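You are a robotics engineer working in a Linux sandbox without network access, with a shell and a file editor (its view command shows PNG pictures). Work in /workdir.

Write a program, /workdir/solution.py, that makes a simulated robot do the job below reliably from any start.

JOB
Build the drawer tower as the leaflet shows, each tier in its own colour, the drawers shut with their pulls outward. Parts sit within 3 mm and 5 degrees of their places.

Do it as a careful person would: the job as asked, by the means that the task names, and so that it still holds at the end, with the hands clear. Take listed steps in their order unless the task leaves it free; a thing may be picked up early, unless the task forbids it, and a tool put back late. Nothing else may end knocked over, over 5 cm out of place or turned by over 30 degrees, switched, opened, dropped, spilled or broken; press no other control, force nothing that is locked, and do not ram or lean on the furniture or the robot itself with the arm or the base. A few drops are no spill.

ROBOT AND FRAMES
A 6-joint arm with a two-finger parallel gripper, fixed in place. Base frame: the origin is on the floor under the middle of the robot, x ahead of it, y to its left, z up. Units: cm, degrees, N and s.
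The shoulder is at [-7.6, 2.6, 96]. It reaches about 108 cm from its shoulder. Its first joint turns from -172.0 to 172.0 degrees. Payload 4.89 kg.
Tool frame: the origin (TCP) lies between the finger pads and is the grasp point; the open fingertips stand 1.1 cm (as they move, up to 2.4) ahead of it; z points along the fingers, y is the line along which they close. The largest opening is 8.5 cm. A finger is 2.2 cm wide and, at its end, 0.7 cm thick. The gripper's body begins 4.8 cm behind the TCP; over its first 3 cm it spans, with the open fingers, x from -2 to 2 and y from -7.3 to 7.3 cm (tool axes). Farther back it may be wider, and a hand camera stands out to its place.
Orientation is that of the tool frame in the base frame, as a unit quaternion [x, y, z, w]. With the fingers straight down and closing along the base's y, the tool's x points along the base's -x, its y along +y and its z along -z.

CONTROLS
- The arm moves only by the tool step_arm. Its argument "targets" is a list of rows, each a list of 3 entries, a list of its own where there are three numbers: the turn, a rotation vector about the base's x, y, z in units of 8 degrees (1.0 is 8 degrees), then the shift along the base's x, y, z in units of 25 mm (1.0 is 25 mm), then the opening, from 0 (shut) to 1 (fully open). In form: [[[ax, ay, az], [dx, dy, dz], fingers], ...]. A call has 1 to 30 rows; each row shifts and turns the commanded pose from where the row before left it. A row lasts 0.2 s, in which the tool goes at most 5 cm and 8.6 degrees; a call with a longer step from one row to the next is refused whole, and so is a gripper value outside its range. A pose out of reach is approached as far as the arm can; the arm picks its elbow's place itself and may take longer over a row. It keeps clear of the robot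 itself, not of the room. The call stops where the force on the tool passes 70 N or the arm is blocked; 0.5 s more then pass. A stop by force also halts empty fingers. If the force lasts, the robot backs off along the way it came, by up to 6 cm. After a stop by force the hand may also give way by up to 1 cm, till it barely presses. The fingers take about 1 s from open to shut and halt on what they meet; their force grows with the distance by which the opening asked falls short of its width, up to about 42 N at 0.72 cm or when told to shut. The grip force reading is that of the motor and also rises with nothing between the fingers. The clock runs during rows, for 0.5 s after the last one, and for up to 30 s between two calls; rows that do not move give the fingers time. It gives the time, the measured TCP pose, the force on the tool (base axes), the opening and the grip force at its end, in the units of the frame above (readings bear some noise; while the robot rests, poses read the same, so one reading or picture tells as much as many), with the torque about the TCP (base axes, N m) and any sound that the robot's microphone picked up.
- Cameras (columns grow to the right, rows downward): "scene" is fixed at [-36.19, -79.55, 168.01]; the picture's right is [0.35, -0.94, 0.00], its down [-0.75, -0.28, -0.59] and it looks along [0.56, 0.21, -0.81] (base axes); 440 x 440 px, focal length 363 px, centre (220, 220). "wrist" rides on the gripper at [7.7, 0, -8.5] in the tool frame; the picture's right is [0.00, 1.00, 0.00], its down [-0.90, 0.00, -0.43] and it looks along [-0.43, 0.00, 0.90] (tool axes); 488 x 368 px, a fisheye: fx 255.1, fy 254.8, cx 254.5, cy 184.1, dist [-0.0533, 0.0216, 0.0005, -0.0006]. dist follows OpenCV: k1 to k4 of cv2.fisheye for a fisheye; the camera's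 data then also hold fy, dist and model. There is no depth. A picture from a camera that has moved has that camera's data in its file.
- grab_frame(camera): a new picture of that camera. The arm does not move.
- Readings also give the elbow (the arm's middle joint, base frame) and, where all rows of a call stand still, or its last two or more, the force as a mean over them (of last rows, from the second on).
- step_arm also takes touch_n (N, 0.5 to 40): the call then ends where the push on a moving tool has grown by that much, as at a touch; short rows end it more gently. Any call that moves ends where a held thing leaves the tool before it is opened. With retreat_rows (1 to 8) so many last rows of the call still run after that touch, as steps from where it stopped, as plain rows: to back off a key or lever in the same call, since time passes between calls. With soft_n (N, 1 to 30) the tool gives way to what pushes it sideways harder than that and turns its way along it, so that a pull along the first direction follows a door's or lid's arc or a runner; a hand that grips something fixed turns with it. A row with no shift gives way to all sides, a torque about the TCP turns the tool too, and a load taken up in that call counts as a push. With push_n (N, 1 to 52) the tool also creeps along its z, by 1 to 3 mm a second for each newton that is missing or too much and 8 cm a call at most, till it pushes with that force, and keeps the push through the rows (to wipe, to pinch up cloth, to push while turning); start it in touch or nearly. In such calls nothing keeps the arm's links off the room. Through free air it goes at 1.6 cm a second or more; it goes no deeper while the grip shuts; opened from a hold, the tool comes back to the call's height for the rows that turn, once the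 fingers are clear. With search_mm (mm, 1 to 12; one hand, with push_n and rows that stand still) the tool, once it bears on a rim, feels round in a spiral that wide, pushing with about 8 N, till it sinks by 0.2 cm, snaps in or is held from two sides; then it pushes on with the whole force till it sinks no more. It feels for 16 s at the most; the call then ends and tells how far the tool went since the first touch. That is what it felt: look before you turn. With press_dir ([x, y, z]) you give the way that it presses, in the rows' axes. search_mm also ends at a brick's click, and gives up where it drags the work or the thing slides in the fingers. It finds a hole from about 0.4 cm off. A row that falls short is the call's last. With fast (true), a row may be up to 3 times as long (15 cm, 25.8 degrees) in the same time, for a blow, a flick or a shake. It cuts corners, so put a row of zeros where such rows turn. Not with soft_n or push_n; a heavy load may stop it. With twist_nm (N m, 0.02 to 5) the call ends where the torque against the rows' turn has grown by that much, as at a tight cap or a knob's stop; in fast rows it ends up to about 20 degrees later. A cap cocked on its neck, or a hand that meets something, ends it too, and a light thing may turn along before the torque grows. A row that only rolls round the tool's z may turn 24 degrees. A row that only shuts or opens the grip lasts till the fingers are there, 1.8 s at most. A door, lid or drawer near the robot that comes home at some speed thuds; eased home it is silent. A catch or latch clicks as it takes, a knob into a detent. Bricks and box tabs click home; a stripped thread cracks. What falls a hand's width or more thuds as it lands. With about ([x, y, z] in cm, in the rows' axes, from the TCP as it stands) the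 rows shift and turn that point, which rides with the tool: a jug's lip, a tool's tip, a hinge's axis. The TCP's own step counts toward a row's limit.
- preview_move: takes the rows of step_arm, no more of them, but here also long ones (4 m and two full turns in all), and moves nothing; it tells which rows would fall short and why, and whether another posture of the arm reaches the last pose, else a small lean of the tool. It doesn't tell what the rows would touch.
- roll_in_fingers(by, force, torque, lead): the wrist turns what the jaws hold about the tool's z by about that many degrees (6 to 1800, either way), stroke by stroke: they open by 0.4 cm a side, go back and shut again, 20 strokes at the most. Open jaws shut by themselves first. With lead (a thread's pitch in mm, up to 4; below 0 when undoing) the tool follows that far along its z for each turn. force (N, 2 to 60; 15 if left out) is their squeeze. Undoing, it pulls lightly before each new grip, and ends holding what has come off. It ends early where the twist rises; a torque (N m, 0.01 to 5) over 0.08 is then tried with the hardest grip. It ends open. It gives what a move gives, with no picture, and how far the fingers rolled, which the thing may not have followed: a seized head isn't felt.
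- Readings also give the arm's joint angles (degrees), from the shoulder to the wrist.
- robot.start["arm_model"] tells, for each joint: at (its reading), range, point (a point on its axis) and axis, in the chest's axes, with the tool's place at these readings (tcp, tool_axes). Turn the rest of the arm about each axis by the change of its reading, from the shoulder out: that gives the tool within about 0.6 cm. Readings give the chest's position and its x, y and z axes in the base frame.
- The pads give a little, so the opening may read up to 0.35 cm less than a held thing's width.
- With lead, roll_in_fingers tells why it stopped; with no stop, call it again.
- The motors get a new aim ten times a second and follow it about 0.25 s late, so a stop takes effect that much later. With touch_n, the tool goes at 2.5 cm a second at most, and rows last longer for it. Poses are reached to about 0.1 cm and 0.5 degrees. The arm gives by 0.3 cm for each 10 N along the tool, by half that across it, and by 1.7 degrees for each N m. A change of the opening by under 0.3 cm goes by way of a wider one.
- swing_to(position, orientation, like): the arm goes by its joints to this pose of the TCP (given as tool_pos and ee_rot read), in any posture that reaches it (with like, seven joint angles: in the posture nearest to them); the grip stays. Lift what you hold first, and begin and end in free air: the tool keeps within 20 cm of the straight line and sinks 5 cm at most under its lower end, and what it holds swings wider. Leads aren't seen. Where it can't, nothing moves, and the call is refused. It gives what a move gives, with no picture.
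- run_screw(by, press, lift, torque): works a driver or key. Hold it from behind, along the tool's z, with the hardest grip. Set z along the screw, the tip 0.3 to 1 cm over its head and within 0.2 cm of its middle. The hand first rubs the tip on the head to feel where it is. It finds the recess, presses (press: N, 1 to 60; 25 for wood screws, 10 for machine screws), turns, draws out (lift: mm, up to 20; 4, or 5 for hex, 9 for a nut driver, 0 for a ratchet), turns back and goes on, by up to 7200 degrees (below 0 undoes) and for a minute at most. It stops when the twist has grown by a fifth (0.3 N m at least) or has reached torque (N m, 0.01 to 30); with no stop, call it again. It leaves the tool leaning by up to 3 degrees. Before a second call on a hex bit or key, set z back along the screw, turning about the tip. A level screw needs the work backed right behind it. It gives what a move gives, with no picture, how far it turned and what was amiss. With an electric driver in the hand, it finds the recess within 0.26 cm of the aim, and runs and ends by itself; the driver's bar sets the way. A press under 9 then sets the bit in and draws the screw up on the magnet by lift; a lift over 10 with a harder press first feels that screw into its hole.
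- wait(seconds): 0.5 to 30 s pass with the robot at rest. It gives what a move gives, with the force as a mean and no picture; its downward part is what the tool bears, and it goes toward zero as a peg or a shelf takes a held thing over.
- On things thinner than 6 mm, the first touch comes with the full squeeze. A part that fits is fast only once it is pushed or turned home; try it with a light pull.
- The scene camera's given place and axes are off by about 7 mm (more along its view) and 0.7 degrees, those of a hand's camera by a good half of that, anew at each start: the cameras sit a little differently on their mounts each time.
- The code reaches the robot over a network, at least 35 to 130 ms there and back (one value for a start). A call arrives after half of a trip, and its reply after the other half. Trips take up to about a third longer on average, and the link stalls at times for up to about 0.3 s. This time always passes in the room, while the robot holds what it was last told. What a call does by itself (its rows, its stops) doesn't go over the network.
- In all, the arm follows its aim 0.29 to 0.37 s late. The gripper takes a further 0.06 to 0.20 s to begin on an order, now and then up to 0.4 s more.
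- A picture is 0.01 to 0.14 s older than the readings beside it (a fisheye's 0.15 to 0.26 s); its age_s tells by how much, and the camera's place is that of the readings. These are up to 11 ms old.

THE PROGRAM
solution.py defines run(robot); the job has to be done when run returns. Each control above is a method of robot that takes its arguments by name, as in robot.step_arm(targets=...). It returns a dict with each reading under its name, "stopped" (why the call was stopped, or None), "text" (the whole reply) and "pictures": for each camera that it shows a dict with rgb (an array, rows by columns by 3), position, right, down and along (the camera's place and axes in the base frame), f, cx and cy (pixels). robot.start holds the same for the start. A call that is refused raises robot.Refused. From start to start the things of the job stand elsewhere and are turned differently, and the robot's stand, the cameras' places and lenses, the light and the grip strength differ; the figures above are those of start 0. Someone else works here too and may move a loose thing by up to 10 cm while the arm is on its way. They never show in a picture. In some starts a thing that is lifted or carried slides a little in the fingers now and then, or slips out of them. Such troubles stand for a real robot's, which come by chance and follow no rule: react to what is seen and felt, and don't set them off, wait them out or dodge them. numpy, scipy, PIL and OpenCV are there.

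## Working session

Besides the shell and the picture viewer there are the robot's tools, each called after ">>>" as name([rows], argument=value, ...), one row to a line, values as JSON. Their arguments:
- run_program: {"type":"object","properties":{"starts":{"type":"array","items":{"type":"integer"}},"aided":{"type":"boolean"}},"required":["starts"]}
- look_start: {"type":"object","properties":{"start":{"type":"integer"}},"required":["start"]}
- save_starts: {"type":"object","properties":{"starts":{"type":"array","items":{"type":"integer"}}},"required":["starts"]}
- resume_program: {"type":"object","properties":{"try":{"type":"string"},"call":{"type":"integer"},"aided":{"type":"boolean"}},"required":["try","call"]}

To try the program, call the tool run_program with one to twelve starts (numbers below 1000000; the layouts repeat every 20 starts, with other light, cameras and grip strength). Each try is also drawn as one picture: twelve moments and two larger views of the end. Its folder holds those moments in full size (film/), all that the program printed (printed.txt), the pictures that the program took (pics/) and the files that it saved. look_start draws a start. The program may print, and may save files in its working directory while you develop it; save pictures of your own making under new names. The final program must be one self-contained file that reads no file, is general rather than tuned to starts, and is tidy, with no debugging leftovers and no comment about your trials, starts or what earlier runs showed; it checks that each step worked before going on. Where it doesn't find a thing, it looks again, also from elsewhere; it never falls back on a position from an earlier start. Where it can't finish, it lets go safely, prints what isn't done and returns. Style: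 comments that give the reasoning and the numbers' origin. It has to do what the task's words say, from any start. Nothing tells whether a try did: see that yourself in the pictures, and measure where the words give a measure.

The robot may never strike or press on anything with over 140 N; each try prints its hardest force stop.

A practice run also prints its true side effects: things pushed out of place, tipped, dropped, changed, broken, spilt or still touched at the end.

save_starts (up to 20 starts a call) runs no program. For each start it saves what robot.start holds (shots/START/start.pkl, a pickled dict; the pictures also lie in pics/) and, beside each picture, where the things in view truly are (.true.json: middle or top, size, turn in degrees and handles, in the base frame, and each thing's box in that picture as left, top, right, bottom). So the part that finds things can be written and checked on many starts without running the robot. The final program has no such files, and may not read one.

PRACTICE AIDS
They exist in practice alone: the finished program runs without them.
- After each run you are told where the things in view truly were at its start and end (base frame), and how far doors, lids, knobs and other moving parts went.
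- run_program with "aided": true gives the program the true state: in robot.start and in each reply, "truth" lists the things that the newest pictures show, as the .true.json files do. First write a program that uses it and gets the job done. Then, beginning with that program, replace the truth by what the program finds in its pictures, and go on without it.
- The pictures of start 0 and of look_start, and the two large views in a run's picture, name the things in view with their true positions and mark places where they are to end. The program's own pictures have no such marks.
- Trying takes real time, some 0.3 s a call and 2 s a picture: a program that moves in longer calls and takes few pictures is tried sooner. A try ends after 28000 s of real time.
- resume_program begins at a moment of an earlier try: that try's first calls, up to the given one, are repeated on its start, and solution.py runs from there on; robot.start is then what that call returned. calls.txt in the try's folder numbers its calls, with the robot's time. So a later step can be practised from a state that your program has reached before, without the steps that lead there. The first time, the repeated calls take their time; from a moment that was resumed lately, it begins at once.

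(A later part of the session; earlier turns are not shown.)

```bash
cd /workdir; cat src/70_surveyor.py src/65_grips.py src/60_arm.py src/90_run.py
```

```text
# ---------------------------------------------------------------------------
# Getting about and keeping track of the parts.
# ---------------------------------------------------------------------------

class Surveyor:
    def __init__(self, robot):
        self.robot, self.arm = robot, Arm(robot)
        self.kinematics, self.paths = self.arm.kinematics, Paths(self.arm.kinematics)
        self.leaflet, self.loose, self.built = None, [], []
        self.held = self.grip = self.held_view = None
        self.in_hand = self.as_taken = None     # the held part's pose in the tool frame, now and at first
        self.usual = 1.0        # how well its edges showed when it was taken
        self.slid = False       # the held part has moved in the fingers
        self.vacated = []       # where parts stood before
        self.failed = []        # the grips that have come to nothing in the present step
        self.survey, self.surveyed, self.sweeps = [], [], 0

    def things(self, *but):
        return [part for part in [self.leaflet, *self.loose, *self.built] if part is not None and part not in but]

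    @property
    def tower(self):
        return self.built[0].pose @ shift(z=-FEET)

    @property
    def ahead(self):
        """The bearing of the leaflet; the kit is laid out to both sides of it."""
        return self.kinematics.polar(self.leaflet.middle)[1]

    def load(self):
        return None if self.held is None else carry_balls(self.in_hand, self.held.shape.balls)

    def way_to(self, goal):
        return self.paths.route(self.arm.pose, self.arm.joints, goal, self.arm.gap, self.things(), self.load())

    def go(self, goal, legs=None):
        arm = self.arm
        legs = legs or self.way_to(goal)
        if legs is None:
            raise Trouble("there is no clear way for the arm")
        if length(between(arm.aim, arm.pose)[:3]) > 0.6:
            arm.aim = arm.pose
        # Down among the parts, one may stand where it is not known, so the last stretch is felt for.
        guarded = len(legs) > 1 and self.paths.lowest(goal, arm.gap, self.load()) < self.paths.CRUISE
        arm.along(legs[:-1] if guarded else legs, rest=0 if guarded else 2)
        if guarded and not arm.line(goal, 0.5, rest=1, touch_n=8):
            raise Trouble("the hand met something on its way")

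    def look(self):
        if self.held is not None:
            self.held.pose = self.arm.pose @ self.in_hand
        return self.arm.look()

    def look_at(self, spot, distance, turns, lean=0):
        """A picture of the spot, from the first of these headings (from straight out) that can be had."""
        bearing = self.kinematics.polar(spot)[1]
        for more, heading in itertools.product((0, 15, -15, 30, -30, 45), turns):
            # The picture is clear of the fingers round a ray that is 11 degrees off the tool's z.
            camera = shift(*spot) @ pointing(bearing + heading, lean + more) @ turn(y=-11) @ shift(z=-distance)
            goal = camera @ turn(y=11) @ shift(-7.7, 0, 8.5)
            if self.paths.room(goal, self.arm.gap if self.held else WIDEST, self.things(), self.load()) > 1.5:
                legs = self.way_to(goal)
                if legs:
                    self.go(goal, legs)
                    if not self.held and self.arm.opening < WIDEST:
                        self.arm.set_fingers(WIDEST)
                    return [self.look()]
        return []

    def face_tower(self, height, aside=0):
        """A picture of the tower's front at this height."""
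        spot = carry(self.tower, [0, -3, height])
        heading, distance = wrap(yaw_of(self.tower) + 90 - self.kinematics.polar(spot)[1]), 31 if self.held else 26
        # Between the robot and a near tower there may only be room to look from the side.
        views = (self.look_at(spot, distance, (heading + aside) * np.array([1, 0.5, 0]), 30)
                 or self.look_at(spot, distance + 4, heading + np.array([25, -25, 50, -50]) * (np.sign(aside) or 1), 30))
        if not views:
            raise Trouble("the tower's front cannot be looked at")
        return views

    # --- Finding ---

    def sweep(self):
        """Pictures along two arcs round the hub, each time from other places."""
        views, stagger = [], (0, 7, -5)[self.sweeps % 3]
        self.sweeps += 1
        for radius, height, lean, bearings in ((52, 103, 0, (30, 8, -14, -36)), (74, 97, 12, (-36, -14, 8, 30))):
            for bearing in np.add(bearings, self.ahead + stagger):
                # The first joint may not get that far, and the tower may stand in the way.
                for up, less in itertools.product((0, 6), (0, 4, 8, 12)):
                    goal = shift(*self.kinematics.spot(radius, bearing + less, height + up)) @ pointing(bearing, lean)
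                    legs = self.way_to(goal) if self.paths.room(goal, WIDEST, self.things(), self.load()) > 2 else None
                    if legs:
                        self.go(goal, legs)
                        views.append(self.look())
                        break
        if len(views) < 3:
            raise Trouble("the table cannot be looked over")
        return views

    def whole_chart(self, views, cell):
        return Chart(views, [self.kinematics.spot(r, self.ahead + b, 0) for r in (35, 110) for b in range(-55, 50, 5)], 2, cell)

    def missing(self, kind, colour, count):
        return count - sum((part.kind, part.colour) == (kind, colour) for part in [*self.things(), self.held] if part)

    def lacking(self):
        return [(kind, colour) for kind, colour, count in KIT if self.missing(kind, colour, count)]

    def rack_slots(self, kind):
        """The slots in which such parts stand or stood, and the next ones."""
        known = [part.pose for part in self.loose + self.vacated if part.kind == kind and in_rack(part)]
        slots = []
        for step, pose in itertools.product((0, 1, -1, 2, -2), known):
            slot = pose @ shift(step * RACKED[kind])
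            if all(length((slot - other)[:3, 3]) > 1.5 for other in slots):
                slots.append(slot)
        return slots

    def find_missing(self, chart, kit=KIT):
        for kind, colour, count in kit:
            while self.missing(kind, colour, count):
                # Racked parts hide each other and look like a tray's rim, so the first one found gives the rack.
                poses = (kind in RACKED and self.rack_slots(kind)) or likely_places(kind, colour, chart)
                found = confirm(kind, colour, 1 if kind in RACKED else self.missing(kind, colour, count),
                                poses, chart.views, self.things())
                self.loose += found
                if not found or kind not in RACKED:
                    break

    def calibrate_camera(self, views):
        """Seeing the same parts from all sides shows how the camera really sits on the hand."""
        target = min(self.loose, key=lambda part: abs(self.kinematics.polar(part.middle)[0] - 60))
        close = [view for distance, heading, lean in ((22, 0, 15), (27, -110, 0), (20, -60, -10), (20, 60, -10), (27, 110, 0))
                 for view in self.look_at(target.middle, distance, [heading, 0.7 * heading], lean)]
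        for _ in range(3):
            for view in close:
                align(view, self.loose)
            calibrate(self.loose, views + close, (4, 3, 2), 2)
        # The camera's height shows least well. But most of these parts lie on a tray, which ties it down.
        rise = TABLE + TRAY - np.median([underside(part) for part in self.loose if part.kind != "base"])
        self.arm.mount[:3, 3] += rise * views[0].given[2, :3]
        for part in self.loose:
            part.pose = levelled(part.at(shift(z=rise) @ part.pose))
        calibrate(self.loose, views + close, (4, 3, 2, 2), 1e-3)
        # With the camera well placed, these views score 0.8 and more.
        if len(close) < 3 or min(support(self.loose, [view], []) for view in close) < 0.7:
            raise Trouble("the hand camera's pictures do not agree with each other")
        self.arm.agree_with_camera(views + close)
        log("mount", untwist(self.arm.mount), rise, self.arm.offset)
        return close

    def review(self, views):
        """Forget the loose parts that these fresh views should show but do not; returns them."""
        gone = []
        for part in self.loose:
            showing = [view for view in views if shown(part, view, self.things(part)) > 0.6
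                       and length(part.middle - view.camera[:3, 3]) < 40]
            if showing and not self.refit(part, nearest_views(part, showing, 2)):
                gone.append(part)
        self.loose = [part for part in self.loose if part not in gone]
        self.vacated += gone
        return gone

    def look_around(self, spot):
        """Take stock anew near this spot; a part may have been moved by up to 10 cm."""
        spot = np.r_[spot[:2], TABLE + 2]
        views = [view for turns in ([-50, -25], [0], [50, 25]) for view in self.look_at(spot, 31, turns)]
        self.review(views)
        self.find_missing(Chart(views, spot, 22, 0.3))
        log("around", spot, len(views), "lacking", self.lacking())
        return views

    def search(self):
        """Look for the missing parts: along the racks from near by, then over the whole table."""
        for kind in RACKED:
            slots = self.rack_slots(kind)
            if slots and any(lacked == kind for lacked, _ in self.lacking()):
                self.look_around(max((slot[:3, 3] for slot in slots[:6]), key=self.kinematics.polar))
        if self.lacking():
            views = self.sweep()
            self.review(views)
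            self.find_missing(self.whole_chart(views, 0.35))
        log("search: lacking", self.lacking())

    def find_leaflet(self):
        """If the arm hides the leaflet from the scene camera, it turns aside."""
        hub, begin = shift(*self.kinematics.hub), self.arm.pose
        for angle in (0, 30, -15):
            if angle:
                self.arm.line(hub @ turn(z=angle) @ inverse(hub) @ begin, rest=2)
            self.leaflet = find_leaflet([self.arm.overview()], self.kinematics.hub)
            if self.leaflet:
                return
        raise Trouble("the leaflet was not found")

    def take_stock(self):
        if self.leaflet is None:
            self.find_leaflet()
        if not self.sweeps:
            self.arm.unfold(self.ahead + 20)
        views, self.loose = self.sweep(), []
        for _ in range(2):      # the first parts found already show most of the camera's error
            if set(self.lacking()) & {entry[:2] for entry in KIT[:5]}:
                self.find_missing(self.whole_chart(views, 0.5), KIT[:5])
                calibrate(self.loose, views, (6, 5, 4, 3, 2), 2)
        if len(self.loose) < 3:
            raise Trouble("too few of the large parts were found to check the camera by")
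        close = self.calibrate_camera(views)
        for part in self.review(close):
            close += self.look_around(part.middle)
        self.survey = views + close
        self.find_missing(self.whole_chart(self.survey, 0.35))
        self.search()
        self.surveyed = [part.at(part.pose) for part in self.things()]

    # --- Measuring ---

    def refit(self, part, views, enough=BORNE_OUT):
        """Measure a resting part anew. False if it is no longer there."""
        trial, others = part.at(part.pose), self.things(part)
        fit([trial], views, others, resting_frame(trial), (0.5, 0.5, 0.02, 1e-3, 1e-3, 3), (0.6, 0.6, 0, 0, 0, 3))
        trial.facing = part.facing
        face_about(trial, views, others)
        score = judge(trial, views, others)
        log("  refit", views[-1].id, part, round(score, 2), round(trial.facing, 1), between(part.pose, trial.pose))
        if score > enough:
            part.pose, part.facing = trial.pose, trial.facing
        return score > enough

    def measure_held(self, resting=False):
        """Take a picture and see how the part lies in the fingers; returns the picture."""
        view, part, tool, others = self.look(), self.held, self.arm.pose, self.things()
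        pads = tool @ shift(z=tip_ahead(self.grip.width) - 1)
        if part.kind in RACKED:
            part.pose = tool @ self.as_taken
            self.slid = track_edgewise(part, view, grip_frame(part, pads))
        elif resting:       # not lifted yet, so it is still level
            fit([part], [view], others, grip_frame(part, pads), (0.15, 0.1, 0.05, 0.3, 0.15, 0.5), (0.3, 0.15, 0, 0, 0, 0), (3, 2, 2))
            log("  taken", view.id, part, untwist(inverse(self.in_hand) @ inverse(tool) @ part.pose))
        else:
            track_held(part, view, others, grip_frame(part, pads), self.usual)
        score = support([part], [view], others)
        if score < 0.3:
            raise Trouble(f"the {part} is not seen in the fingers")
        self.in_hand, self.held_view, self.usual = inverse(tool) @ part.pose, view, score if resting else self.usual
        return view

    def measure_built(self, parts, riders, views):
        """Fit built parts as one; the riders, which include them, are moved along."""
        held = [self.held] if self.held else []
        move(riders, np.eye(4), untwist(nudge_of(riders, views, self.things(*riders) + held)))
        others = self.things(*parts) + held
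        trials = steady_fit(parts, views, others)
        score = support(trials, views, others)
        log("  track", views[0].id, parts[0], round(score, 2), untwist(inverse(parts[0].pose) @ trials[0].pose)[[0, 1, 5]])
        if score < 0.45:
            raise Trouble(f"the {parts[0]} is not seen where it was built")
        move(riders, np.eye(4), untwist(trials[0].pose @ inverse(parts[0].pose)))

    def tier_at(self, place):
        """The plates and sides round this place. Only they count, as each joint has a little play."""
        floor = self.tower[2, 3] + FEET + (place[2, 3] - 0.5) // TIER * TIER
        return [part for part in self.built
                if part.kind in ("base", "deck", "top", "side") and -0.3 < part.pose[2, 3] - floor < TIER + 0.3]

    def datum(self, kind, place, views=None):
        """The tower's frame as the parts show it on which this one is seated."""
        if views:
            self.measure_built(self.tier_at(place), self.built, views)
        if kind != "divider":
            return self.tower
        inside = [part for part in self.built if part.kind in ("wide drawer", "divider")]
        if views:
            self.measure_built(inside, inside, views)
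        return inside[0].pose @ inverse(WIDE_PLACE)


# ---------------------------------------------------------------------------
# Where the parts belong, and where they can be held.
# ---------------------------------------------------------------------------

def floor_of(tier):
    """Height above the table of the surface on which tier 0, 1, 2 or the top's load (3) stands."""
    return FEET + tier * TIER + PLATE


DRAWER_Y = -0.15    # shut, as the leaflet's view from above shows it: 1 mm short of the back wall
SMALL_X = 3.1       # midway between the deck's middle rib and a side

WIDE_PLACE = shift(0, DRAWER_Y, floor_of(0))

# The leaflet's steps 1 to 11: kind, colour and place in the tower's frame.
STEPS = [
    ("base", "pink", shift(z=FEET)),
    *[("side", "pink", shift(x, 0, floor_of(0))) for x in (-SIDE_X, SIDE_X)],
    ("wide drawer", "pink", WIDE_PLACE),
    *[("divider", "yellow", shift(x, DRAWER_Y, floor_of(0) + 0.28)) for x in (-GROOVE_X, GROOVE_X)],
    ("deck", "white", shift(z=FEET + TIER)),
    *[("side", "white", shift(x, 0, floor_of(1))) for x in (-SIDE_X, SIDE_X)],
    ("deck", "blue", shift(z=FEET + 2 * TIER)),
    *[("side", "blue", shift(x, 0, floor_of(2))) for x in (-SIDE_X, SIDE_X)],
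    ("top", "blue", shift(z=FEET + 3 * TIER)),
    *[("small drawer", colour, shift(x, DRAWER_Y, floor_of(tier)))
      for tier, colour in ((1, "white"), (2, "blue")) for x in (-SMALL_X, SMALL_X)],
    ("cup", "pink", shift(3.265, 2.09, floor_of(3))),
]

# For each kind: the lowest point that the fingertips may reach (x, y, z), the axis along which the
# fingers close, the width between them, and a cost for being off balance.
BACK_WALL = [(x, 4.815, 1.9, "y", 0.37, abs(x) / 2) for x in (0, -3, 3)]
HOLDS = {
    "base": BACK_WALL,
    "deck": BACK_WALL,
    "top": [(0.86, 1.25, 0.9, "x", 0.34, 0), (0.86, -1.85, 0.9, "x", 0.34, 0.3), (2.9, -0.29, 0.9, "y", 0.34, 0.8),
            (-1.3, 4.455, 0.9, "y", 0.31, 2), (-1.3, -4.455, 0.9, "y", 0.31, 2)],
    "side": [(0, y, 1.8, "x", 0.87, abs(y) / 2) for y in (0, -2.5, 2.5)],
    "divider": [(0, y, 2.25, "x", 0.3, abs(y)) for y in (0, -2, 2)],
    "wide drawer": [(0, -4.54, 2.87, "y", 0.25, 0), (-3.9, -4.54, 2.0, "y", 0.25, 2), (3.9, -4.54, 2.0, "y", 0.25, 2),
                    (0, 4.54, 2.0, "y", 0.25, 0), (-5.84, 0, 2.0, "x", 0.25, 1), (5.84, 0, 2.0, "x", 0.25, 1)],
    "small drawer": [(0, y, 1.3, "x", 5.8, abs(y) / 6) for y in (0, -3.2, 3.2)]
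                    + [(0, 4.54, 2.0, "y", 0.25, 2), (0, -4.54, 2.87, "y", 0.25, 2.5),
                       (-2.755, 0, 2.0, "x", 0.25, 1.5), (2.755, 0, 2.0, "x", 0.25, 1.5)],
    "cup": [(0, 0, 3.2, axis, 4.2, 0) for axis in "xy"],
}

PEEP = 5.0      # gap through which the camera sees a part between the fingers
BALANCED = 4.1  # a drawer that stands out less than this has its weight on the deck
HEADROOM = 7.0  # the hand rises so far to come clear of a side
LET_GO = 1.0    # how much wider than a part the fingers open to leave it
# How far a part must rise to be out of its rack, and how far it sinks into its place in the tower.
LIFT = {"side": 6.5, "divider": 4.5, "base": 3, "deck": 3, "top": 3, "wide drawer": 3, "small drawer": 3, "cup": 3}
LEAD_IN = {"side": 0.7, "divider": 3.87, "deck": 0.7, "top": 0.7, "wide drawer": 4.6, "cup": 1.6}


class Grip:
    """The tool's pose in a part's frame, with the fingers' gap when holding and when passing it.

    The hand leans only about the line along which the fingers close. Where that does not reach a far side,
    the fingers come askew by `tip` and so tip the side, as far as its tabs' play in the rack allows.
    """

    def __init__(self, hold, heading, lean, tip):
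        x, y, z, _, self.width, cost = hold
        self.cost = cost + abs(lean) / 10 + abs(tip) / 2
        self.open = min(WIDEST, self.width + 1.6 + abs(tip) / 8)
        corner = 1.1 * abs(np.sin(np.radians(lean)))       # a leaning fingertip's corner dips
        # The tips move ahead as they close, so the shut fingers decide.
        self.tool = shift(x, y, z + corner) @ pointing(heading, lean) @ shift(z=-tip_ahead(self.width))
        self.taking = turn(y=tip) @ self.tool


@functools.cache
def grips_for(kind):
    """All grips, best first."""
    tips = range(-12, 13, 4) if kind == "side" else [0]
    return sorted((Grip(hold, (90 if hold[3] == "x" else 0) + side, lean, tip)
                   for hold in HOLDS[kind] for side in (0, 180) for lean in range(-50, 51, 10) for tip in tips),
                  key=lambda grip: grip.cost)


# ---------------------------------------------------------------------------
# Moving the arm.
# ---------------------------------------------------------------------------

class Arm:
    """Keeps the commanded pose (the rows are relative to it) and the last readings."""

    def __init__(self, robot):
        self.robot, self.kinematics, self.mount = robot, Kinematics(robot.start), np.eye(4)
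        self.opening, self.offset = min(WIDEST, robot.start["finger_gap"]), np.zeros(3)
        self.holding = 0.0      # the width of what the fingers hold
        self.read(robot.start)
        self.aim = self.pose

    def read(self, reply):
        self.reply, self.gap = reply, reply["finger_gap"]
        self.stopped = reply["stopped"] or ("is out of reach" if "out of reach" in reply["text"] else None)
        self.pose = shift(*(reply["tool_pos"] + self.offset))
        self.pose[:3, :3] = Rotation.from_quat(reply["ee_rot"]).as_matrix()
        self.joints = np.delete(reply["joint angles"], 2)
        self.force = np.array(reply.get("mean force") or reply["force"])
        if self.stopped:
            self.aim = self.pose
        log("  SOUND", reply["sound"]) if reply.get("sound") else None
        if self.holding and (self.gap < self.holding / 2 or "left the tool" in (self.stopped or "")):
            self.holding = 0.0
            log("  LOST", self.pose[:3, 3], self.gap, self.stopped)
            raise Trouble("a part slipped out of the fingers")

    def follow(self, poses, rest=0, **options):
        """One row to each pose, then `rest` rows standing still. False if the touch asked for ended them."""
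        poses = [*poses, *[poses[-1] if poses else self.aim] * rest]
        for first in range(0, len(poses), 30):
            rows = []
            for pose in poses[first:first + 30]:
                step, self.aim = between(self.aim, pose), pose
                rows.append([list(step[3:] / 8), list(step[:3] / 2.5), self.opening / WIDEST])
            self.read(self.robot.step_arm(targets=rows, **options))
            if self.stopped and "as much as was asked" not in self.stopped:
                raise Trouble(f"the arm {self.stopped}")
            if self.stopped:
                return False
        return True

    def line(self, goal, stride=3.0, rest=0, **options):
        """Straight to the goal, `stride` cm a row at most."""
        step = between(self.aim, goal)
        count = max(1, int(np.ceil(max(length(step[:3]) / stride, length(step[3:]) / 7))))
        return self.follow([blend(self.aim, goal, (i + 1) / count) for i in range(count)], rest, **options)

    def along(self, legs, rest=0):
        """Follow legs of closely spaced poses, speeding up and slowing down gently on each."""
        rows = [self.aim]
        for leg in legs:
            path = [rows[-1], *leg]
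            steps = np.array([between(a, b) for a, b in zip(path, path[1:])])
            cost = np.maximum(np.linalg.norm(steps[:, :3], axis=1) / 4.2, np.linalg.norm(steps[:, 3:], axis=1) / 7.5)
            marks = np.r_[0, np.cumsum(cost + 1e-9)]
            pace = np.r_[0.3, 0.7, np.ones(max(0, int(np.ceil(marks[-1] - 2)))), 0.7, 0.3]
            index = np.interp(np.cumsum(pace) / pace.sum() * marks[-1], marks, range(len(path)))
            low = np.minimum(index.astype(int), len(path) - 2)
            rows += [blend(path[i], path[i + 1], at - i) for i, at in zip(low, index)]
        return self.follow(rows[1:], rest)

    def settle(self, goal, within=0.05, upright=0.25):
        """The joints stick and slip by about 1 mm, so correct by the readings until the tool is there."""
        for _ in range(6):
            error = between(self.pose, goal)
            if length(error[:2]) < within and abs(error[2]) < upright and length(error[3:]) < 0.3:
                return
            self.line(nudged(self.aim, 0.8 * error), rest=1)

    def set_fingers(self, gap):
        self.opening, self.holding = float(np.clip(gap, 0, WIDEST)), 0.0
        self.follow([], 1)

    def look(self):
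        picture = self.robot.grab_frame(camera="wrist")["pictures"]["wrist"]
        return View(picture, self.mount, self.pose, self.gap)

    def agree_with_camera(self, views):
        """The tool's readings are some 0.4 mm off the camera's; views with different headings tell how."""
        slopes = np.vstack([np.c_[view.tool[:2, :3], np.eye(2)] for view in views])
        gaps = np.concatenate([view.given[:2, 3] - view.tool[:2, 3] for view in views])
        self.offset[:2] = np.linalg.lstsq(slopes, gaps, rcond=None)[0][3:].clip(-0.15, 0.15)

    def overview(self):
        return View(self.robot.grab_frame(camera="scene")["pictures"]["scene"], np.eye(4))

    def unfold(self, bearing):
        """From wherever the arm starts, bring it into the posture of Kinematics, high over the table's near edge."""
        goal = self.kinematics.joints(shift(*self.kinematics.spot(50, bearing, 106)) @ pointing(bearing))
        if self.joints[1] < -45:
            self.swing_over()
        self.along([[self.kinematics.tool(q) for q in np.linspace(self.joints, goal, 40)[1:]]], rest=1)

    def swing_over(self):
        """Bent over backward, the arm lies beside the robot's mast, which stands at (-8.5, -18).

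        With the first joint at 10 degrees the mast is 15 cm off the arm's free side. There the upper arm
        rises with the hand hanging down. Short swings keep to that way.
        """
        corners = [self.joints, (10, *self.joints[1:5], 0), (10, -30, 80, 50, 90, 0), (10, 0, 95, 95, 90, 0)]
        for begin, end in zip(corners, corners[1:]):
            for q in np.linspace(begin, end, int(np.abs(np.subtract(end, begin))[:3].max() / 45) + 2)[1:]:
                pose = self.kinematics.tool(q)
                self.read(self.robot.swing_to(position=list(pose[:3, 3]), like=list(np.insert(q, 2, 0)),
                                              orientation=list(Rotation.from_matrix(pose[:3, :3]).as_quat())))
                self.aim = self.pose
                log("swing", q, self.joints, self.stopped, self.reply["time"])
                if np.abs(self.joints - q).max() > 20:
                    raise Trouble("the arm did not swing over")
def run(robot):
    builder = Builder(robot)
    try:
        builder.build()
        print("The tower is built and its drawers are shut.")
    except Trouble as trouble:
        undone = [f"{colour} {kind}" for kind, colour, _ in STEPS[len(builder.built):]]
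        print(f"Stopped: {trouble}. Not done: {', '.join(undone) or 'shutting the drawers'}.")
    try:
        builder.withdraw()
    except (Trouble, robot.Refused) as trouble:
        print(f"The hand could not be taken away: {trouble}.")
```

```bash
cd /workdir; cat src/10_geometry.py src/20_shapes.py src/75_planner.py; cat dev/hook.py; cat res.sh; cat dev/ov.py
```

```text
import collections
import copy
import functools
import itertools

import cv2
import numpy as np
from scipy.spatial import cKDTree
from scipy.spatial.transform import Rotation


class Trouble(Exception):
    """A step did not work out; the text says what was seen or felt."""


# ---------------------------------------------------------------------------
# Poses are 4 x 4 matrices, lengths are in cm and angles in degrees.
# ---------------------------------------------------------------------------

def shift(x=0.0, y=0.0, z=0.0):
    T = np.eye(4)
    T[:3, 3] = x, y, z
    return T


def turn(x=0.0, y=0.0, z=0.0):
    """The pose that turns by this rotation vector."""
    T = np.eye(4)
    T[:3, :3] = cv2.Rodrigues(np.radians([x, y, z]))[0]
    return T


def inverse(T):
    return np.linalg.inv(T)


def carry(T, points):
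    return np.asarray(points) @ T[:3, :3].T + T[:3, 3]


def carry_balls(T, balls):
    return np.c_[carry(T, balls[:, :3]), balls[:, 3]]


def twist(six):
    return shift(*six[:3]) @ turn(*six[3:])


def untwist(T):
    return np.r_[T[:3, 3], Rotation.from_matrix(T[:3, :3]).as_rotvec(degrees=True)]


def between(A, B):
    """Shift and turn, both in the base's axes, that lead from pose A to pose B."""
    return np.r_[B[:3, 3] - A[:3, 3], untwist(B @ inverse(A))[3:]]


def nudged(A, step):
    return shift(*(A[:3, 3] + step[:3])) @ turn(*step[3:]) @ shift(*-A[:3, 3]) @ A


def blend(A, B, share):
    return nudged(A, between(A, B) * share)


def yaw_of(T):
    return np.degrees(np.arctan2(T[1, 0], T[0, 0]))


def tilt_of(T):
    return np.degrees(np.arccos(np.clip(T[2, 2], -1, 1)))


def wrap(angle):
    return (angle + 180) % 360 - 180


def length(v):
    return float(np.linalg.norm(v))


def pointing(heading, lean=0.0):
    """Tool pointing down, its camera looking toward `heading`; the fingers lean that way too."""
    return turn(z=heading) @ turn(y=180 - lean)


def ray_blocked(eye, points, boxes):
    """For each point: does one of the boxes (n x 2 x 3: low, high corner) hide it from the eye?"""
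    rays = points - eye
    rays[np.abs(rays) < 1e-9] = 1e-9
    near, far = np.zeros((len(points), len(boxes))), np.ones((len(points), len(boxes)))
    for a in range(3):
        t0, t1 = ((boxes[:, side, a] - eye[a]) / rays[:, a, None] for side in (0, 1))
        near, far = np.maximum(near, np.minimum(t0, t1)), np.minimum(far, np.maximum(t0, t1))
    return (near < far).any(1)


def box_distance(points, boxes):
    """Distance of each point from the nearest box, negative inside it."""
    over = np.abs(points[:, None] - boxes.mean(1)) - (boxes[:, 1] - boxes[:, 0]) / 2
    return (np.linalg.norm(np.maximum(over, 0), axis=2) + np.minimum(over.max(2), 0)).min(1)


def balls_in(boxes, largest):
    """Balls (x, y, z, radius) that line the boxes, for collision checks."""
    out = []
    for low, high in boxes:
        radius = min(largest, (high - low).min() / 2)
        counts = np.ceil((high - low - 2 * radius) / (1.5 * largest) - 1e-6).astype(int) + 1
        index = np.indices(counts).reshape(3, -1).T
        index = index[((index == 0) | (index == counts - 1)).any(1)]
        centres = low + radius + index / np.maximum(counts - 1, 1) * (high - low - 2 * radius)
        out.append(np.c_[centres, np.full(len(centres), radius)])
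    return np.vstack(out)


def mirrored(boxes, axis):
    """The boxes (x0, x1, y0, y1, z0, z1) and their mirror images along an axis."""
    out = []
    for box in boxes:
        image = list(box)
        image[2 * axis:2 * axis + 2] = -box[2 * axis + 1], -box[2 * axis]
        out += [tuple(box), tuple(image)]
    return out


# ---------------------------------------------------------------------------
# The kit. Sizes were measured by fitting these models to close pictures from
# many sides. Each part's x runs across the tower, y to its back and z up.
# ---------------------------------------------------------------------------

class Shape:
    """A solid made of boxes, less `cut`, plus `extra`, with points along its edges."""

    SPACING = 0.3

    def __init__(self, solid, cut=(), extra=()):
        spans = np.array([*solid, *cut, *extra], float).reshape(-1, 3, 2)
        self.grid = [np.unique(spans[:, a].round(3)) for a in range(3)]
        cells = np.stack(np.meshgrid(*[(g[1:] + g[:-1]) / 2 for g in self.grid], indexing="ij"), -1)
        self.filled = np.zeros(cells.shape[:3], bool)
        for i, span in enumerate(spans):
            inside = ((cells > span[:, 0]) & (cells < span[:, 1])).all(-1)
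            self.filled[inside] = not len(solid) <= i < len(solid) + len(cut)
        self.boxes = self._merge_cells()
        self.low, self.high = self.boxes[:, 0].min(0), self.boxes[:, 1].max(0)
        self.outline = np.array([[self.low, self.high]])
        self.middle, self.radius = (self.low + self.high) / 2, length(self.high - self.low) / 2
        self.corners = np.array(list(itertools.product(*zip(self.low, self.high))))
        self.balls = balls_in(self.outline, 0.7)
        self._trace_edges()
        self._spot_faces()

    def _merge_cells(self):
        left, boxes = self.filled.copy(), []
        while left.any():
            low = np.argwhere(left)[0]
            high = low + 1
            for a in range(3):
                step = np.eye(3, dtype=int)[a]
                while high[a] < left.shape[a] and self.filled[tuple(map(slice, low, high + step))].all():
                    high = high + step
            left[tuple(map(slice, low, high))] = False
            boxes.append([[self.grid[a][end[a]] for a in range(3)] for end in (low, high)])
        return np.array(boxes)

    def _trace_edges(self):
        """A grid line is an outer edge where one of its four cells is filled, an inner one with three."""
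        rows, padded = [], np.pad(self.filled, 1)
        for a in range(3):
            b, c = (a + 1) % 3, (a + 2) % 3
            cells = padded.transpose(a, b, c)[1:-1]
            for j, k in itertools.product(range(len(self.grid[b])), range(len(self.grid[c]))):
                first = 0
                for four, run in itertools.groupby(map(tuple, cells[:, j:j + 2, k:k + 2].reshape(-1, 4))):
                    last = first + len(list(run))
                    begin, end = self.grid[a][first] + 0.1, self.grid[a][last] - 0.1   # corners are blurred
                    first = last
                    if sum(four) not in (1, 3) or end - begin < 0.07:
                        continue
                    outer = sum(four) == 1
                    odd = four.index(outer)
                    point, outward = np.zeros(3), np.zeros(3)
                    point[[b, c]] = self.grid[b][j], self.grid[c][k]
                    outward[[b, c]] = (np.array([odd // 2, odd % 2]) * 2 - 1) * (-1 if outer else 1)
                    count = max(1, int((end - begin) / self.SPACING))
                    for i in range(count):
                        point[a] = begin + (i + 0.5) / count * (end - begin)
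                        rows.append([*point, *np.eye(3)[a], *outward, outer, a * 10000 + j * 100 + k])
        rows = np.array(rows)
        self.points, self.along, self.outward = rows[:, :3], rows[:, 3:6], rows[:, 6:9]
        self.outer = rows[:, 9] > 0
        _, self.line, counts = np.unique(rows[:, 10], return_inverse=True, return_counts=True)
        self.rarity = counts[self.line] ** -0.7     # short edges tell parts apart; long ones are everywhere

    def _spot_faces(self):
        """Points just off the surface, to read the part's colour at."""
        spots = []
        for low, high in self.boxes:
            counts = np.maximum(1, ((high - low) / 1.2).astype(int))
            for a, side in itertools.product(range(3), (0, 1)):
                axes = [low[i] + (np.arange(counts[i]) + 0.5) / counts[i] * (high - low)[i] for i in range(3)]
                axes[a] = [high[a] + 0.02 if side else low[a] - 0.02]
                spots += itertools.product(*axes)
        spots = np.array(spots)
        self.spots = spots[box_distance(spots, self.boxes) > 0.01]


TABLE = 75.0        # height of the table's top
TRAY = 0.5          # the floor of the kit's trays lies this much higher
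PLATE = 0.8         # thickness of base, decks and top
FEET = 0.2          # under the base
WALL = 4.6          # clear height of a tier
TIER = PLATE + WALL
ROUNDED = 0.03      # edges are rounded, so they appear this much lower
FACE = PLATE - ROUNDED
SIDE_X = 6.55       # middle of the side panels' slots
GROOVE_X = 2.0      # middle of the wide drawer's grooves


def slots(*middles):
    return mirrored(mirrored([(6.25, 6.85, y - 0.65, y + 0.65, -1, 1) for y in middles], 0), 1)


def drawer(half, extra=()):
    """Origin under the middle of the box; the pull points to -y."""
    return Shape([(-half, half, -4.65, 4.65, 0, 4.2 - ROUNDED), (-1.27, 1.27, -5.97, -4.65, 2.28, 2.67)],
                 [(0.24 - half, half - 0.24, -4.42, 4.42, 0.28, 5)], extra)


FLOOR = (-7.15, 7.15, -5, 5, 0, FACE)
BACK = (-6.02, 6.02, 4.63, 5, FACE, 5.3 - ROUNDED)
RIBS = mirrored(mirrored([(x - 0.1, x + 0.1, 4.0, 4.42, 0.28, 3.35)
                          for x in (GROOVE_X - 0.32, GROOVE_X + 0.32)], 0), 1)
SHAPES = {
    "base": Shape([FLOOR, BACK], slots(1.4)),
    "deck": Shape([FLOOR, BACK, (-0.05, 0.05, -4.3, 4.63, FACE, 1.1)], slots(1.4, 3.6)),
    "top": Shape([FLOOR, (-5.82, 5.82, -4.61, 4.61, FACE, 2.4 - ROUNDED)],
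                 slots(3.6) + [(-5.5, 0.69, -4.3, 4.3, FACE, 3), (1.03, 5.5, -4.3, -0.46, FACE, 3),
                               (1.03, 5.5, -0.12, 4.3, FACE, 3)]),
    # A side's origin lies under its body, between the lower tabs. The tabs are chamfered, so they look slimmer.
    "side": Shape([(-0.435, 0.435, -4.95, 4.95, 0, WALL - ROUNDED)]
                  + mirrored([(-0.18, 0.18, 3.02, 4.06, WALL - ROUNDED, WALL + 0.68), (-0.2, 0.2, 0.85, 1.95, -0.7, 0)], 1)),
    "divider": Shape([(-0.14, 0.14, -4.3, 4.3, 0, 3.68)]),
    "wide drawer": drawer(5.94, RIBS),
    "small drawer": drawer(2.86),
    # The cup's upright corners are well rounded, so they are cut back.
    "cup": Shape([(-2.1, 2.1, -2.1, 2.1, 0, 6.2 - ROUNDED)],
                 [(-1.85, 1.85, -1.85, 1.85, 0.25, 7)] + mirrored(mirrored([(1.96, 3, 1.96, 3, -1, 7)], 0), 1)),
    # An A3 sheet, with 1.5 cm to spare all round for the scene camera's error.
    "leaflet": Shape([(-22.5, 22.5, -1.5, 3, 0, 31.2)]),
}

# What the kit holds, in the order in which it is looked for: large and plain to see first.
KIT = [("base", "pink", 1), ("deck", "blue", 1), ("deck", "white", 1), ("top", "blue", 1),
       ("wide drawer", "pink", 1), ("small drawer", "blue", 2), ("small drawer", "white", 2),
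       ("cup", "pink", 1), ("side", "blue", 2), ("side", "white", 2), ("side", "pink", 2),
       ("divider", "yellow", 2)]

RACKED = {"side": 3.6, "divider": 3.0}      # these cannot stand by themselves and come in racks, so far apart

# Turns about z that leave a part looking and fitting the same.
ALIKE = {"side": (0, 180), "divider": (0, 180), "cup": (0, 90, 180, 270)}


class Part:
    def __init__(self, kind, colour, pose):
        self.kind, self.colour, self.shape, self.pose = kind, colour, SHAPES[kind], pose
        self.facing = 0.0       # how much speaks for this end being the front
        self.place = None       # in the tower's frame, once it is built in

    def __str__(self):
        return f"{self.colour} {self.kind}"

    @property
    def middle(self):
        return carry(self.pose, self.shape.middle)

    def at(self, pose):
        return Part(self.kind, self.colour, pose)


# ---------------------------------------------------------------------------
# Choosing grips and places.
# ---------------------------------------------------------------------------

class Planner(Surveyor):
    def free_line(self, pose, way, gap, things, margin=0.15):
        """Is there room for the hand at the pose and on the straight way from it?"""
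        return all(self.paths.room(shift(*way * share) @ pose, gap, things, enough=margin) >= margin
                   for share in np.linspace(0, 1, int(length(way) / 1.2) + 2))

    def hover_over(self, part, grip):
        """The pose from which the part is looked at last: the fingertips are 3.5 cm above it."""
        grasp = part.pose @ grip.taking
        top = carry(part.pose, part.shape.corners)[:, 2].max()
        return shift(z=top + 3.5 - carry(grasp, [0, 0, tip_ahead(grip.width)])[2]) @ grasp

    def can_take(self, part, grip, things):
        grasp = part.pose @ grip.taking
        if self.kinematics.joints(grasp) is None:
            return False
        hover = self.hover_over(part, grip)
        return (self.paths.room(hover, max(grip.open, PEEP), things) > 1.0
                and self.free_line(grasp, hover[:3, 3] - grasp[:3, 3], grip.open, things, margin=0.3)
                and self.paths.room(grasp, grip.open, [part]) > 0.1)

    def can_lower(self, part, grip, goal, things):
        return self.free_line(goal @ grip.tool, np.array([0, 0, HEADROOM]), grip.width + LET_GO, things)

    def left_out(self, grip, goal, things):
        """How far a drawer must still stand out when the hand lets go; None if it would tip out then."""
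        for out in (2.8, 3.3, 3.8):
            if self.free_line(goal @ shift(y=-out) @ grip.tool, -8 * goal[:3, 1], grip.width + LET_GO, things, 0.3):
                return out
        return None

    def can_build(self, part, grip, goal, things):
        if part.kind == "small drawer":     # held across its front end, with the camera looking at the tower
            return (grip.width > 5 and grip.tool[1, 0] < 0 and grip.tool[1, 3] < -2
                    and self.left_out(grip, goal, things) is not None)
        return self.can_lower(part, grip, goal, things)

    def way_round(self, part, grip, goal, can_put, things):
        """The goal, or one alike, at which the part can be put with this grip; None if there is none."""
        ways = [way for way in (goal @ turn(z=yaw) for yaw in ALIKE.get(part.kind, [0]))
                if self.kinematics.joints(way @ grip.tool) is not None and can_put(part, grip, way, things)]
        # The wrist nearest to its middle has the camera on the robot's side.
        return min(ways, key=lambda way: abs(self.kinematics.joints(way @ grip.tool)[5]), default=None)

    def plan(self, parts, goal, can_put, but=(), also=()):
        """The best of the parts, a grip that serves both to take it and to put it at the goal, and that goal."""
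        options = [(grip.cost + 1.5 * self.failed.count(grip) + self.kinematics.polar(part.middle)[0] / 100, part, grip)
                   for part in parts for grip in grips_for(part.kind)]
        for _, part, grip in sorted(options, key=lambda option: option[0]):
            if self.kinematics.joints(part.pose @ grip.taking) is not None:
                things = [*self.things(part, *but), *also]
                way = self.way_round(part, grip, goal, can_put, things)
                if way is not None and self.can_take(part, grip, things):
                    return part, grip, way
        return None

    def open_places(self, part, cost_of, widest=180, farthest=86):
        """Poses in which the part would stand on a bare surface, clear of everything, cheapest first.

        They face the robot to within `widest` degrees. About 63 cm off the hub, the arm has most choice.
        """
        others = self.things(part)
        depth = bare_spots(self.survey, self.kinematics.spot(65, self.ahead, 0), 50, self.surveyed, [*self.vacated, part])
        radius, bearing, askew = (axis.ravel() for axis in np.meshgrid(
            np.arange(48, farthest, 1.5), self.ahead + np.arange(-42, 42, 1.2), np.arange(-widest, widest + 1, 15)))
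        low, high = part.shape.low, part.shape.high
        outline = (np.linspace(low[0], high[0], 8)[:, None] + 1j * np.linspace(low[1], high[1], 6)).ravel()
        middles = complex(*self.kinematics.hub[:2]) + radius * np.exp(1j * np.radians(bearing))
        yaws = bearing - 90 + askew
        points = middles[:, None] + outline * np.exp(1j * np.radians(yaws))[:, None]
        margin = depth(np.dstack([points.real, points.imag])).min(1)
        costs = (cost_of(np.c_[middles.real, middles.imag]) + np.abs(radius - 63) / 4 + np.abs(askew) / 12
                 - 1.5 * np.minimum(margin, 3))
        left = margin > 0.4
        while left.any():
            best = np.where(left, costs, np.inf).argmin()
            pose = shift(middles[best].real, middles[best].imag, TABLE) @ turn(z=yaws[best])
            balls = carry_balls(pose, part.shape.balls)
            left[best] = False
            if clearance(balls, others) > 1.5 and clearance(balls, [self.leaflet], 10) >= 10:
                log("place", left.sum(), round(costs[best], 1), radius[best], round(bearing[best]), askew[best], round(margin[best], 1))
                yield shift(z=TABLE - underside(part.at(pose))) @ pose
                left &= (np.abs(middles - middles[best]) > 2.5) | (np.abs(askew - askew[best]) > 15)

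    @property
    def workplace(self):
        """Where the tower stands, or else would best stand."""
        return self.tower[:2, 3] if self.built else self.kinematics.spot(63, self.ahead, 0)[:2]

    def resting_places(self, part):
        """Places to stand a part aside: where it or its like stood, or in the open but not near the tower."""
        former = [old.pose for old in self.vacated[::-1] if old.kind == part.kind and tilt_of(old.pose) < 3
                  and (in_rack(old) or part.kind not in RACKED) and not any(clash(old, thing, 0) for thing in self.things(part))]
        if part.kind in RACKED:
            return iter(former)

        def cost_of(spots):
            apart = np.minimum(25, np.linalg.norm(spots - self.workplace, axis=1))
            return np.linalg.norm(spots - part.middle[:2], axis=1) / 12 - apart / 2
        return itertools.chain(former[:1], itertools.islice(self.open_places(part, cost_of), 60))

    def tower_sites(self, base):
        """Places for the base: facing the robot, near where it lies and far from the parts that come last."""
        late = np.array([part.middle[:2] for part in self.loose if part.kind in ("small drawer", "cup")]).reshape(-1, 2)
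        sides = sorted((part for part in self.loose if (part.kind, part.colour) == STEPS[1][:2]),
                       key=lambda part: self.kinematics.polar(part.middle))

        def cost_of(spots):
            return (np.maximum(0, 22 - np.linalg.norm(spots[:, None] - late, axis=2)).sum(1) / 4
                    + np.maximum(0, np.linalg.norm(spots - base.middle[:2], axis=1) - 15) / 2)

        # Beyond 82 cm the arm could not lower the upper deck.
        sites = list(itertools.islice(self.open_places(base, cost_of, 30, 80), 40))
        # The first sides stand at the rack's far end, where few grips reach. Those grips must serve here too.
        yield from (site for site in sites if all(
            self.plan([side], site @ shift(z=-FEET) @ place, self.can_build, [base, *sides[:i]], [base.at(site)])
            for i, side in enumerate(sides) for _, _, place in STEPS[1:3]))
        yield from sites




import pickle, os, time as _time
np.set_printoptions(precision=2,suppress=True,linewidth=170)
_look=Builder.look; _n=[0]
def _l(self):
    v=_look(self); _n[0]+=1
    pickle.dump((v.lens,v.tool,self.arm.gap,self.arm.mount.copy(),[(p.kind,p.colour,p.pose) for p in self.things()+([self.held] if self.held else [])],self.robot.__dict__.get('truth'),self.held is not None and (self.grip.width,self.grip.tool)),open('v%03d.pk'%_n[0],'wb')); v.id=_n[0]
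    return v
Builder.look=_l
class Counted:
    def __init__(s,r,n=0): s.r=r; s.n=n; s.start=r.start; s.Refused=r.Refused
    def __getattr__(s,k):
        f=getattr(s.r,k)
        def g(**a):
            s.n+=1; r=f(**a)
            if k=='grab_frame': s.truth=r.get('truth')
            return r
        return g
class _P(pickle.Pickler):
    def persistent_id(s,o):
        if isinstance(o,Counted): return 'robot'
        if isinstance(o,Shape): return [k for k,v in SHAPES.items() if v is o][0]
        if isinstance(o,type) and o.__name__ in globals() and globals()[o.__name__] is o: return 'class '+o.__name__
        if isinstance(o,np.ndarray) and o.dtype==np.float32 and o.ndim==3: return 'image'
def save_state(b,name):
    _P(open(name,'wb')).dump((b,_n[0],b.robot.n))
def load_state(name,robot):
    r=Counted(robot)
    class U(pickle.Unpickler):
        def persistent_load(s,k):
            return r if k=='robot' else None if k=='image' else globals()[k[6:]] if k.startswith('class ') else SHAPES[k]
    b,_n[0],r.n=U(open(name,'rb')).load()
    for v in b.survey: v.image=View(v.lens,v.mount).image
    b.failed=[]
    b.__dict__.pop('views',None); b.__dict__.setdefault('sweeps',1); b.__dict__.setdefault('slid',False); b.__dict__.setdefault('grip',None); b.__dict__.setdefault('failed',[]); b.__dict__.setdefault('as_taken',b.in_hand)
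    return b
def note(b,name): save_state(b,name)
RESUME=None
_run=run
def run(robot):
    global Builder
    if RESUME:
        b=load_state(RESUME,robot); real=Builder
        def once(r):
            global Builder
            Builder=real
            if os.path.basename(RESUME)[0]=='t':
                try: b.recover()
                except Trouble as t: print('recover:',t); log('TROUBLE in recover',t)
            return b
        Builder=once; _run(b.robot)
    else: _run(Counted(robot))
#!/bin/sh
# ./res.sh RUN_startN STATE(s05|t050) [dev file]: build for resuming; prints the call number
cd /workdir; d=runs/$1
sed "s#^RESUME=None#RESUME='/workdir/$d/$2.st'#" dev/hook.py > /tmp/r.py; ./build.sh /tmp/r.py $3
python - <<X
exec(open('/workdir/dev/off.py').read()); print('$d call',state('$d/$2.st').robot.n)
X
# python dev/ov.py RUN ids... [-s scale] [-c cols] [-n no overlay]
exec(open('/workdir/dev/lib.py').read())
a=sys.argv[1:]; r=a.pop(0).split(':'); d=glob.glob('/workdir/runs/%s_start%s'%(r[0],r[1] if r[1:] else '*'))[0]; sc=2; cols=2; plain=False; crop=None; ids=[]
while a:
    k=a.pop(0)
    if k=='-s': sc=float(a.pop(0))
    elif k=='-c': cols=int(a.pop(0))
    elif k=='-n': plain=True
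    elif k=='-k': crop=[int(x) for x in a.pop(0).split(',')]
    else: ids.append(int(k))
ims=[]
for i in ids:
    f='%s/v%03d.pk'%(d,i); v=loadv(f); ps=[Part(*p) for p in pickle.load(open(f,'rb'))[4] if p[0]!='leaflet']
    im=overlay(v,[] if plain else ps,sc)
    if crop: im=im[int(crop[1]*sc):int(crop[3]*sc),int(crop[0]*sc):int(crop[2]*sc)]
    ims.append(im)
grid(ims,cols)
```

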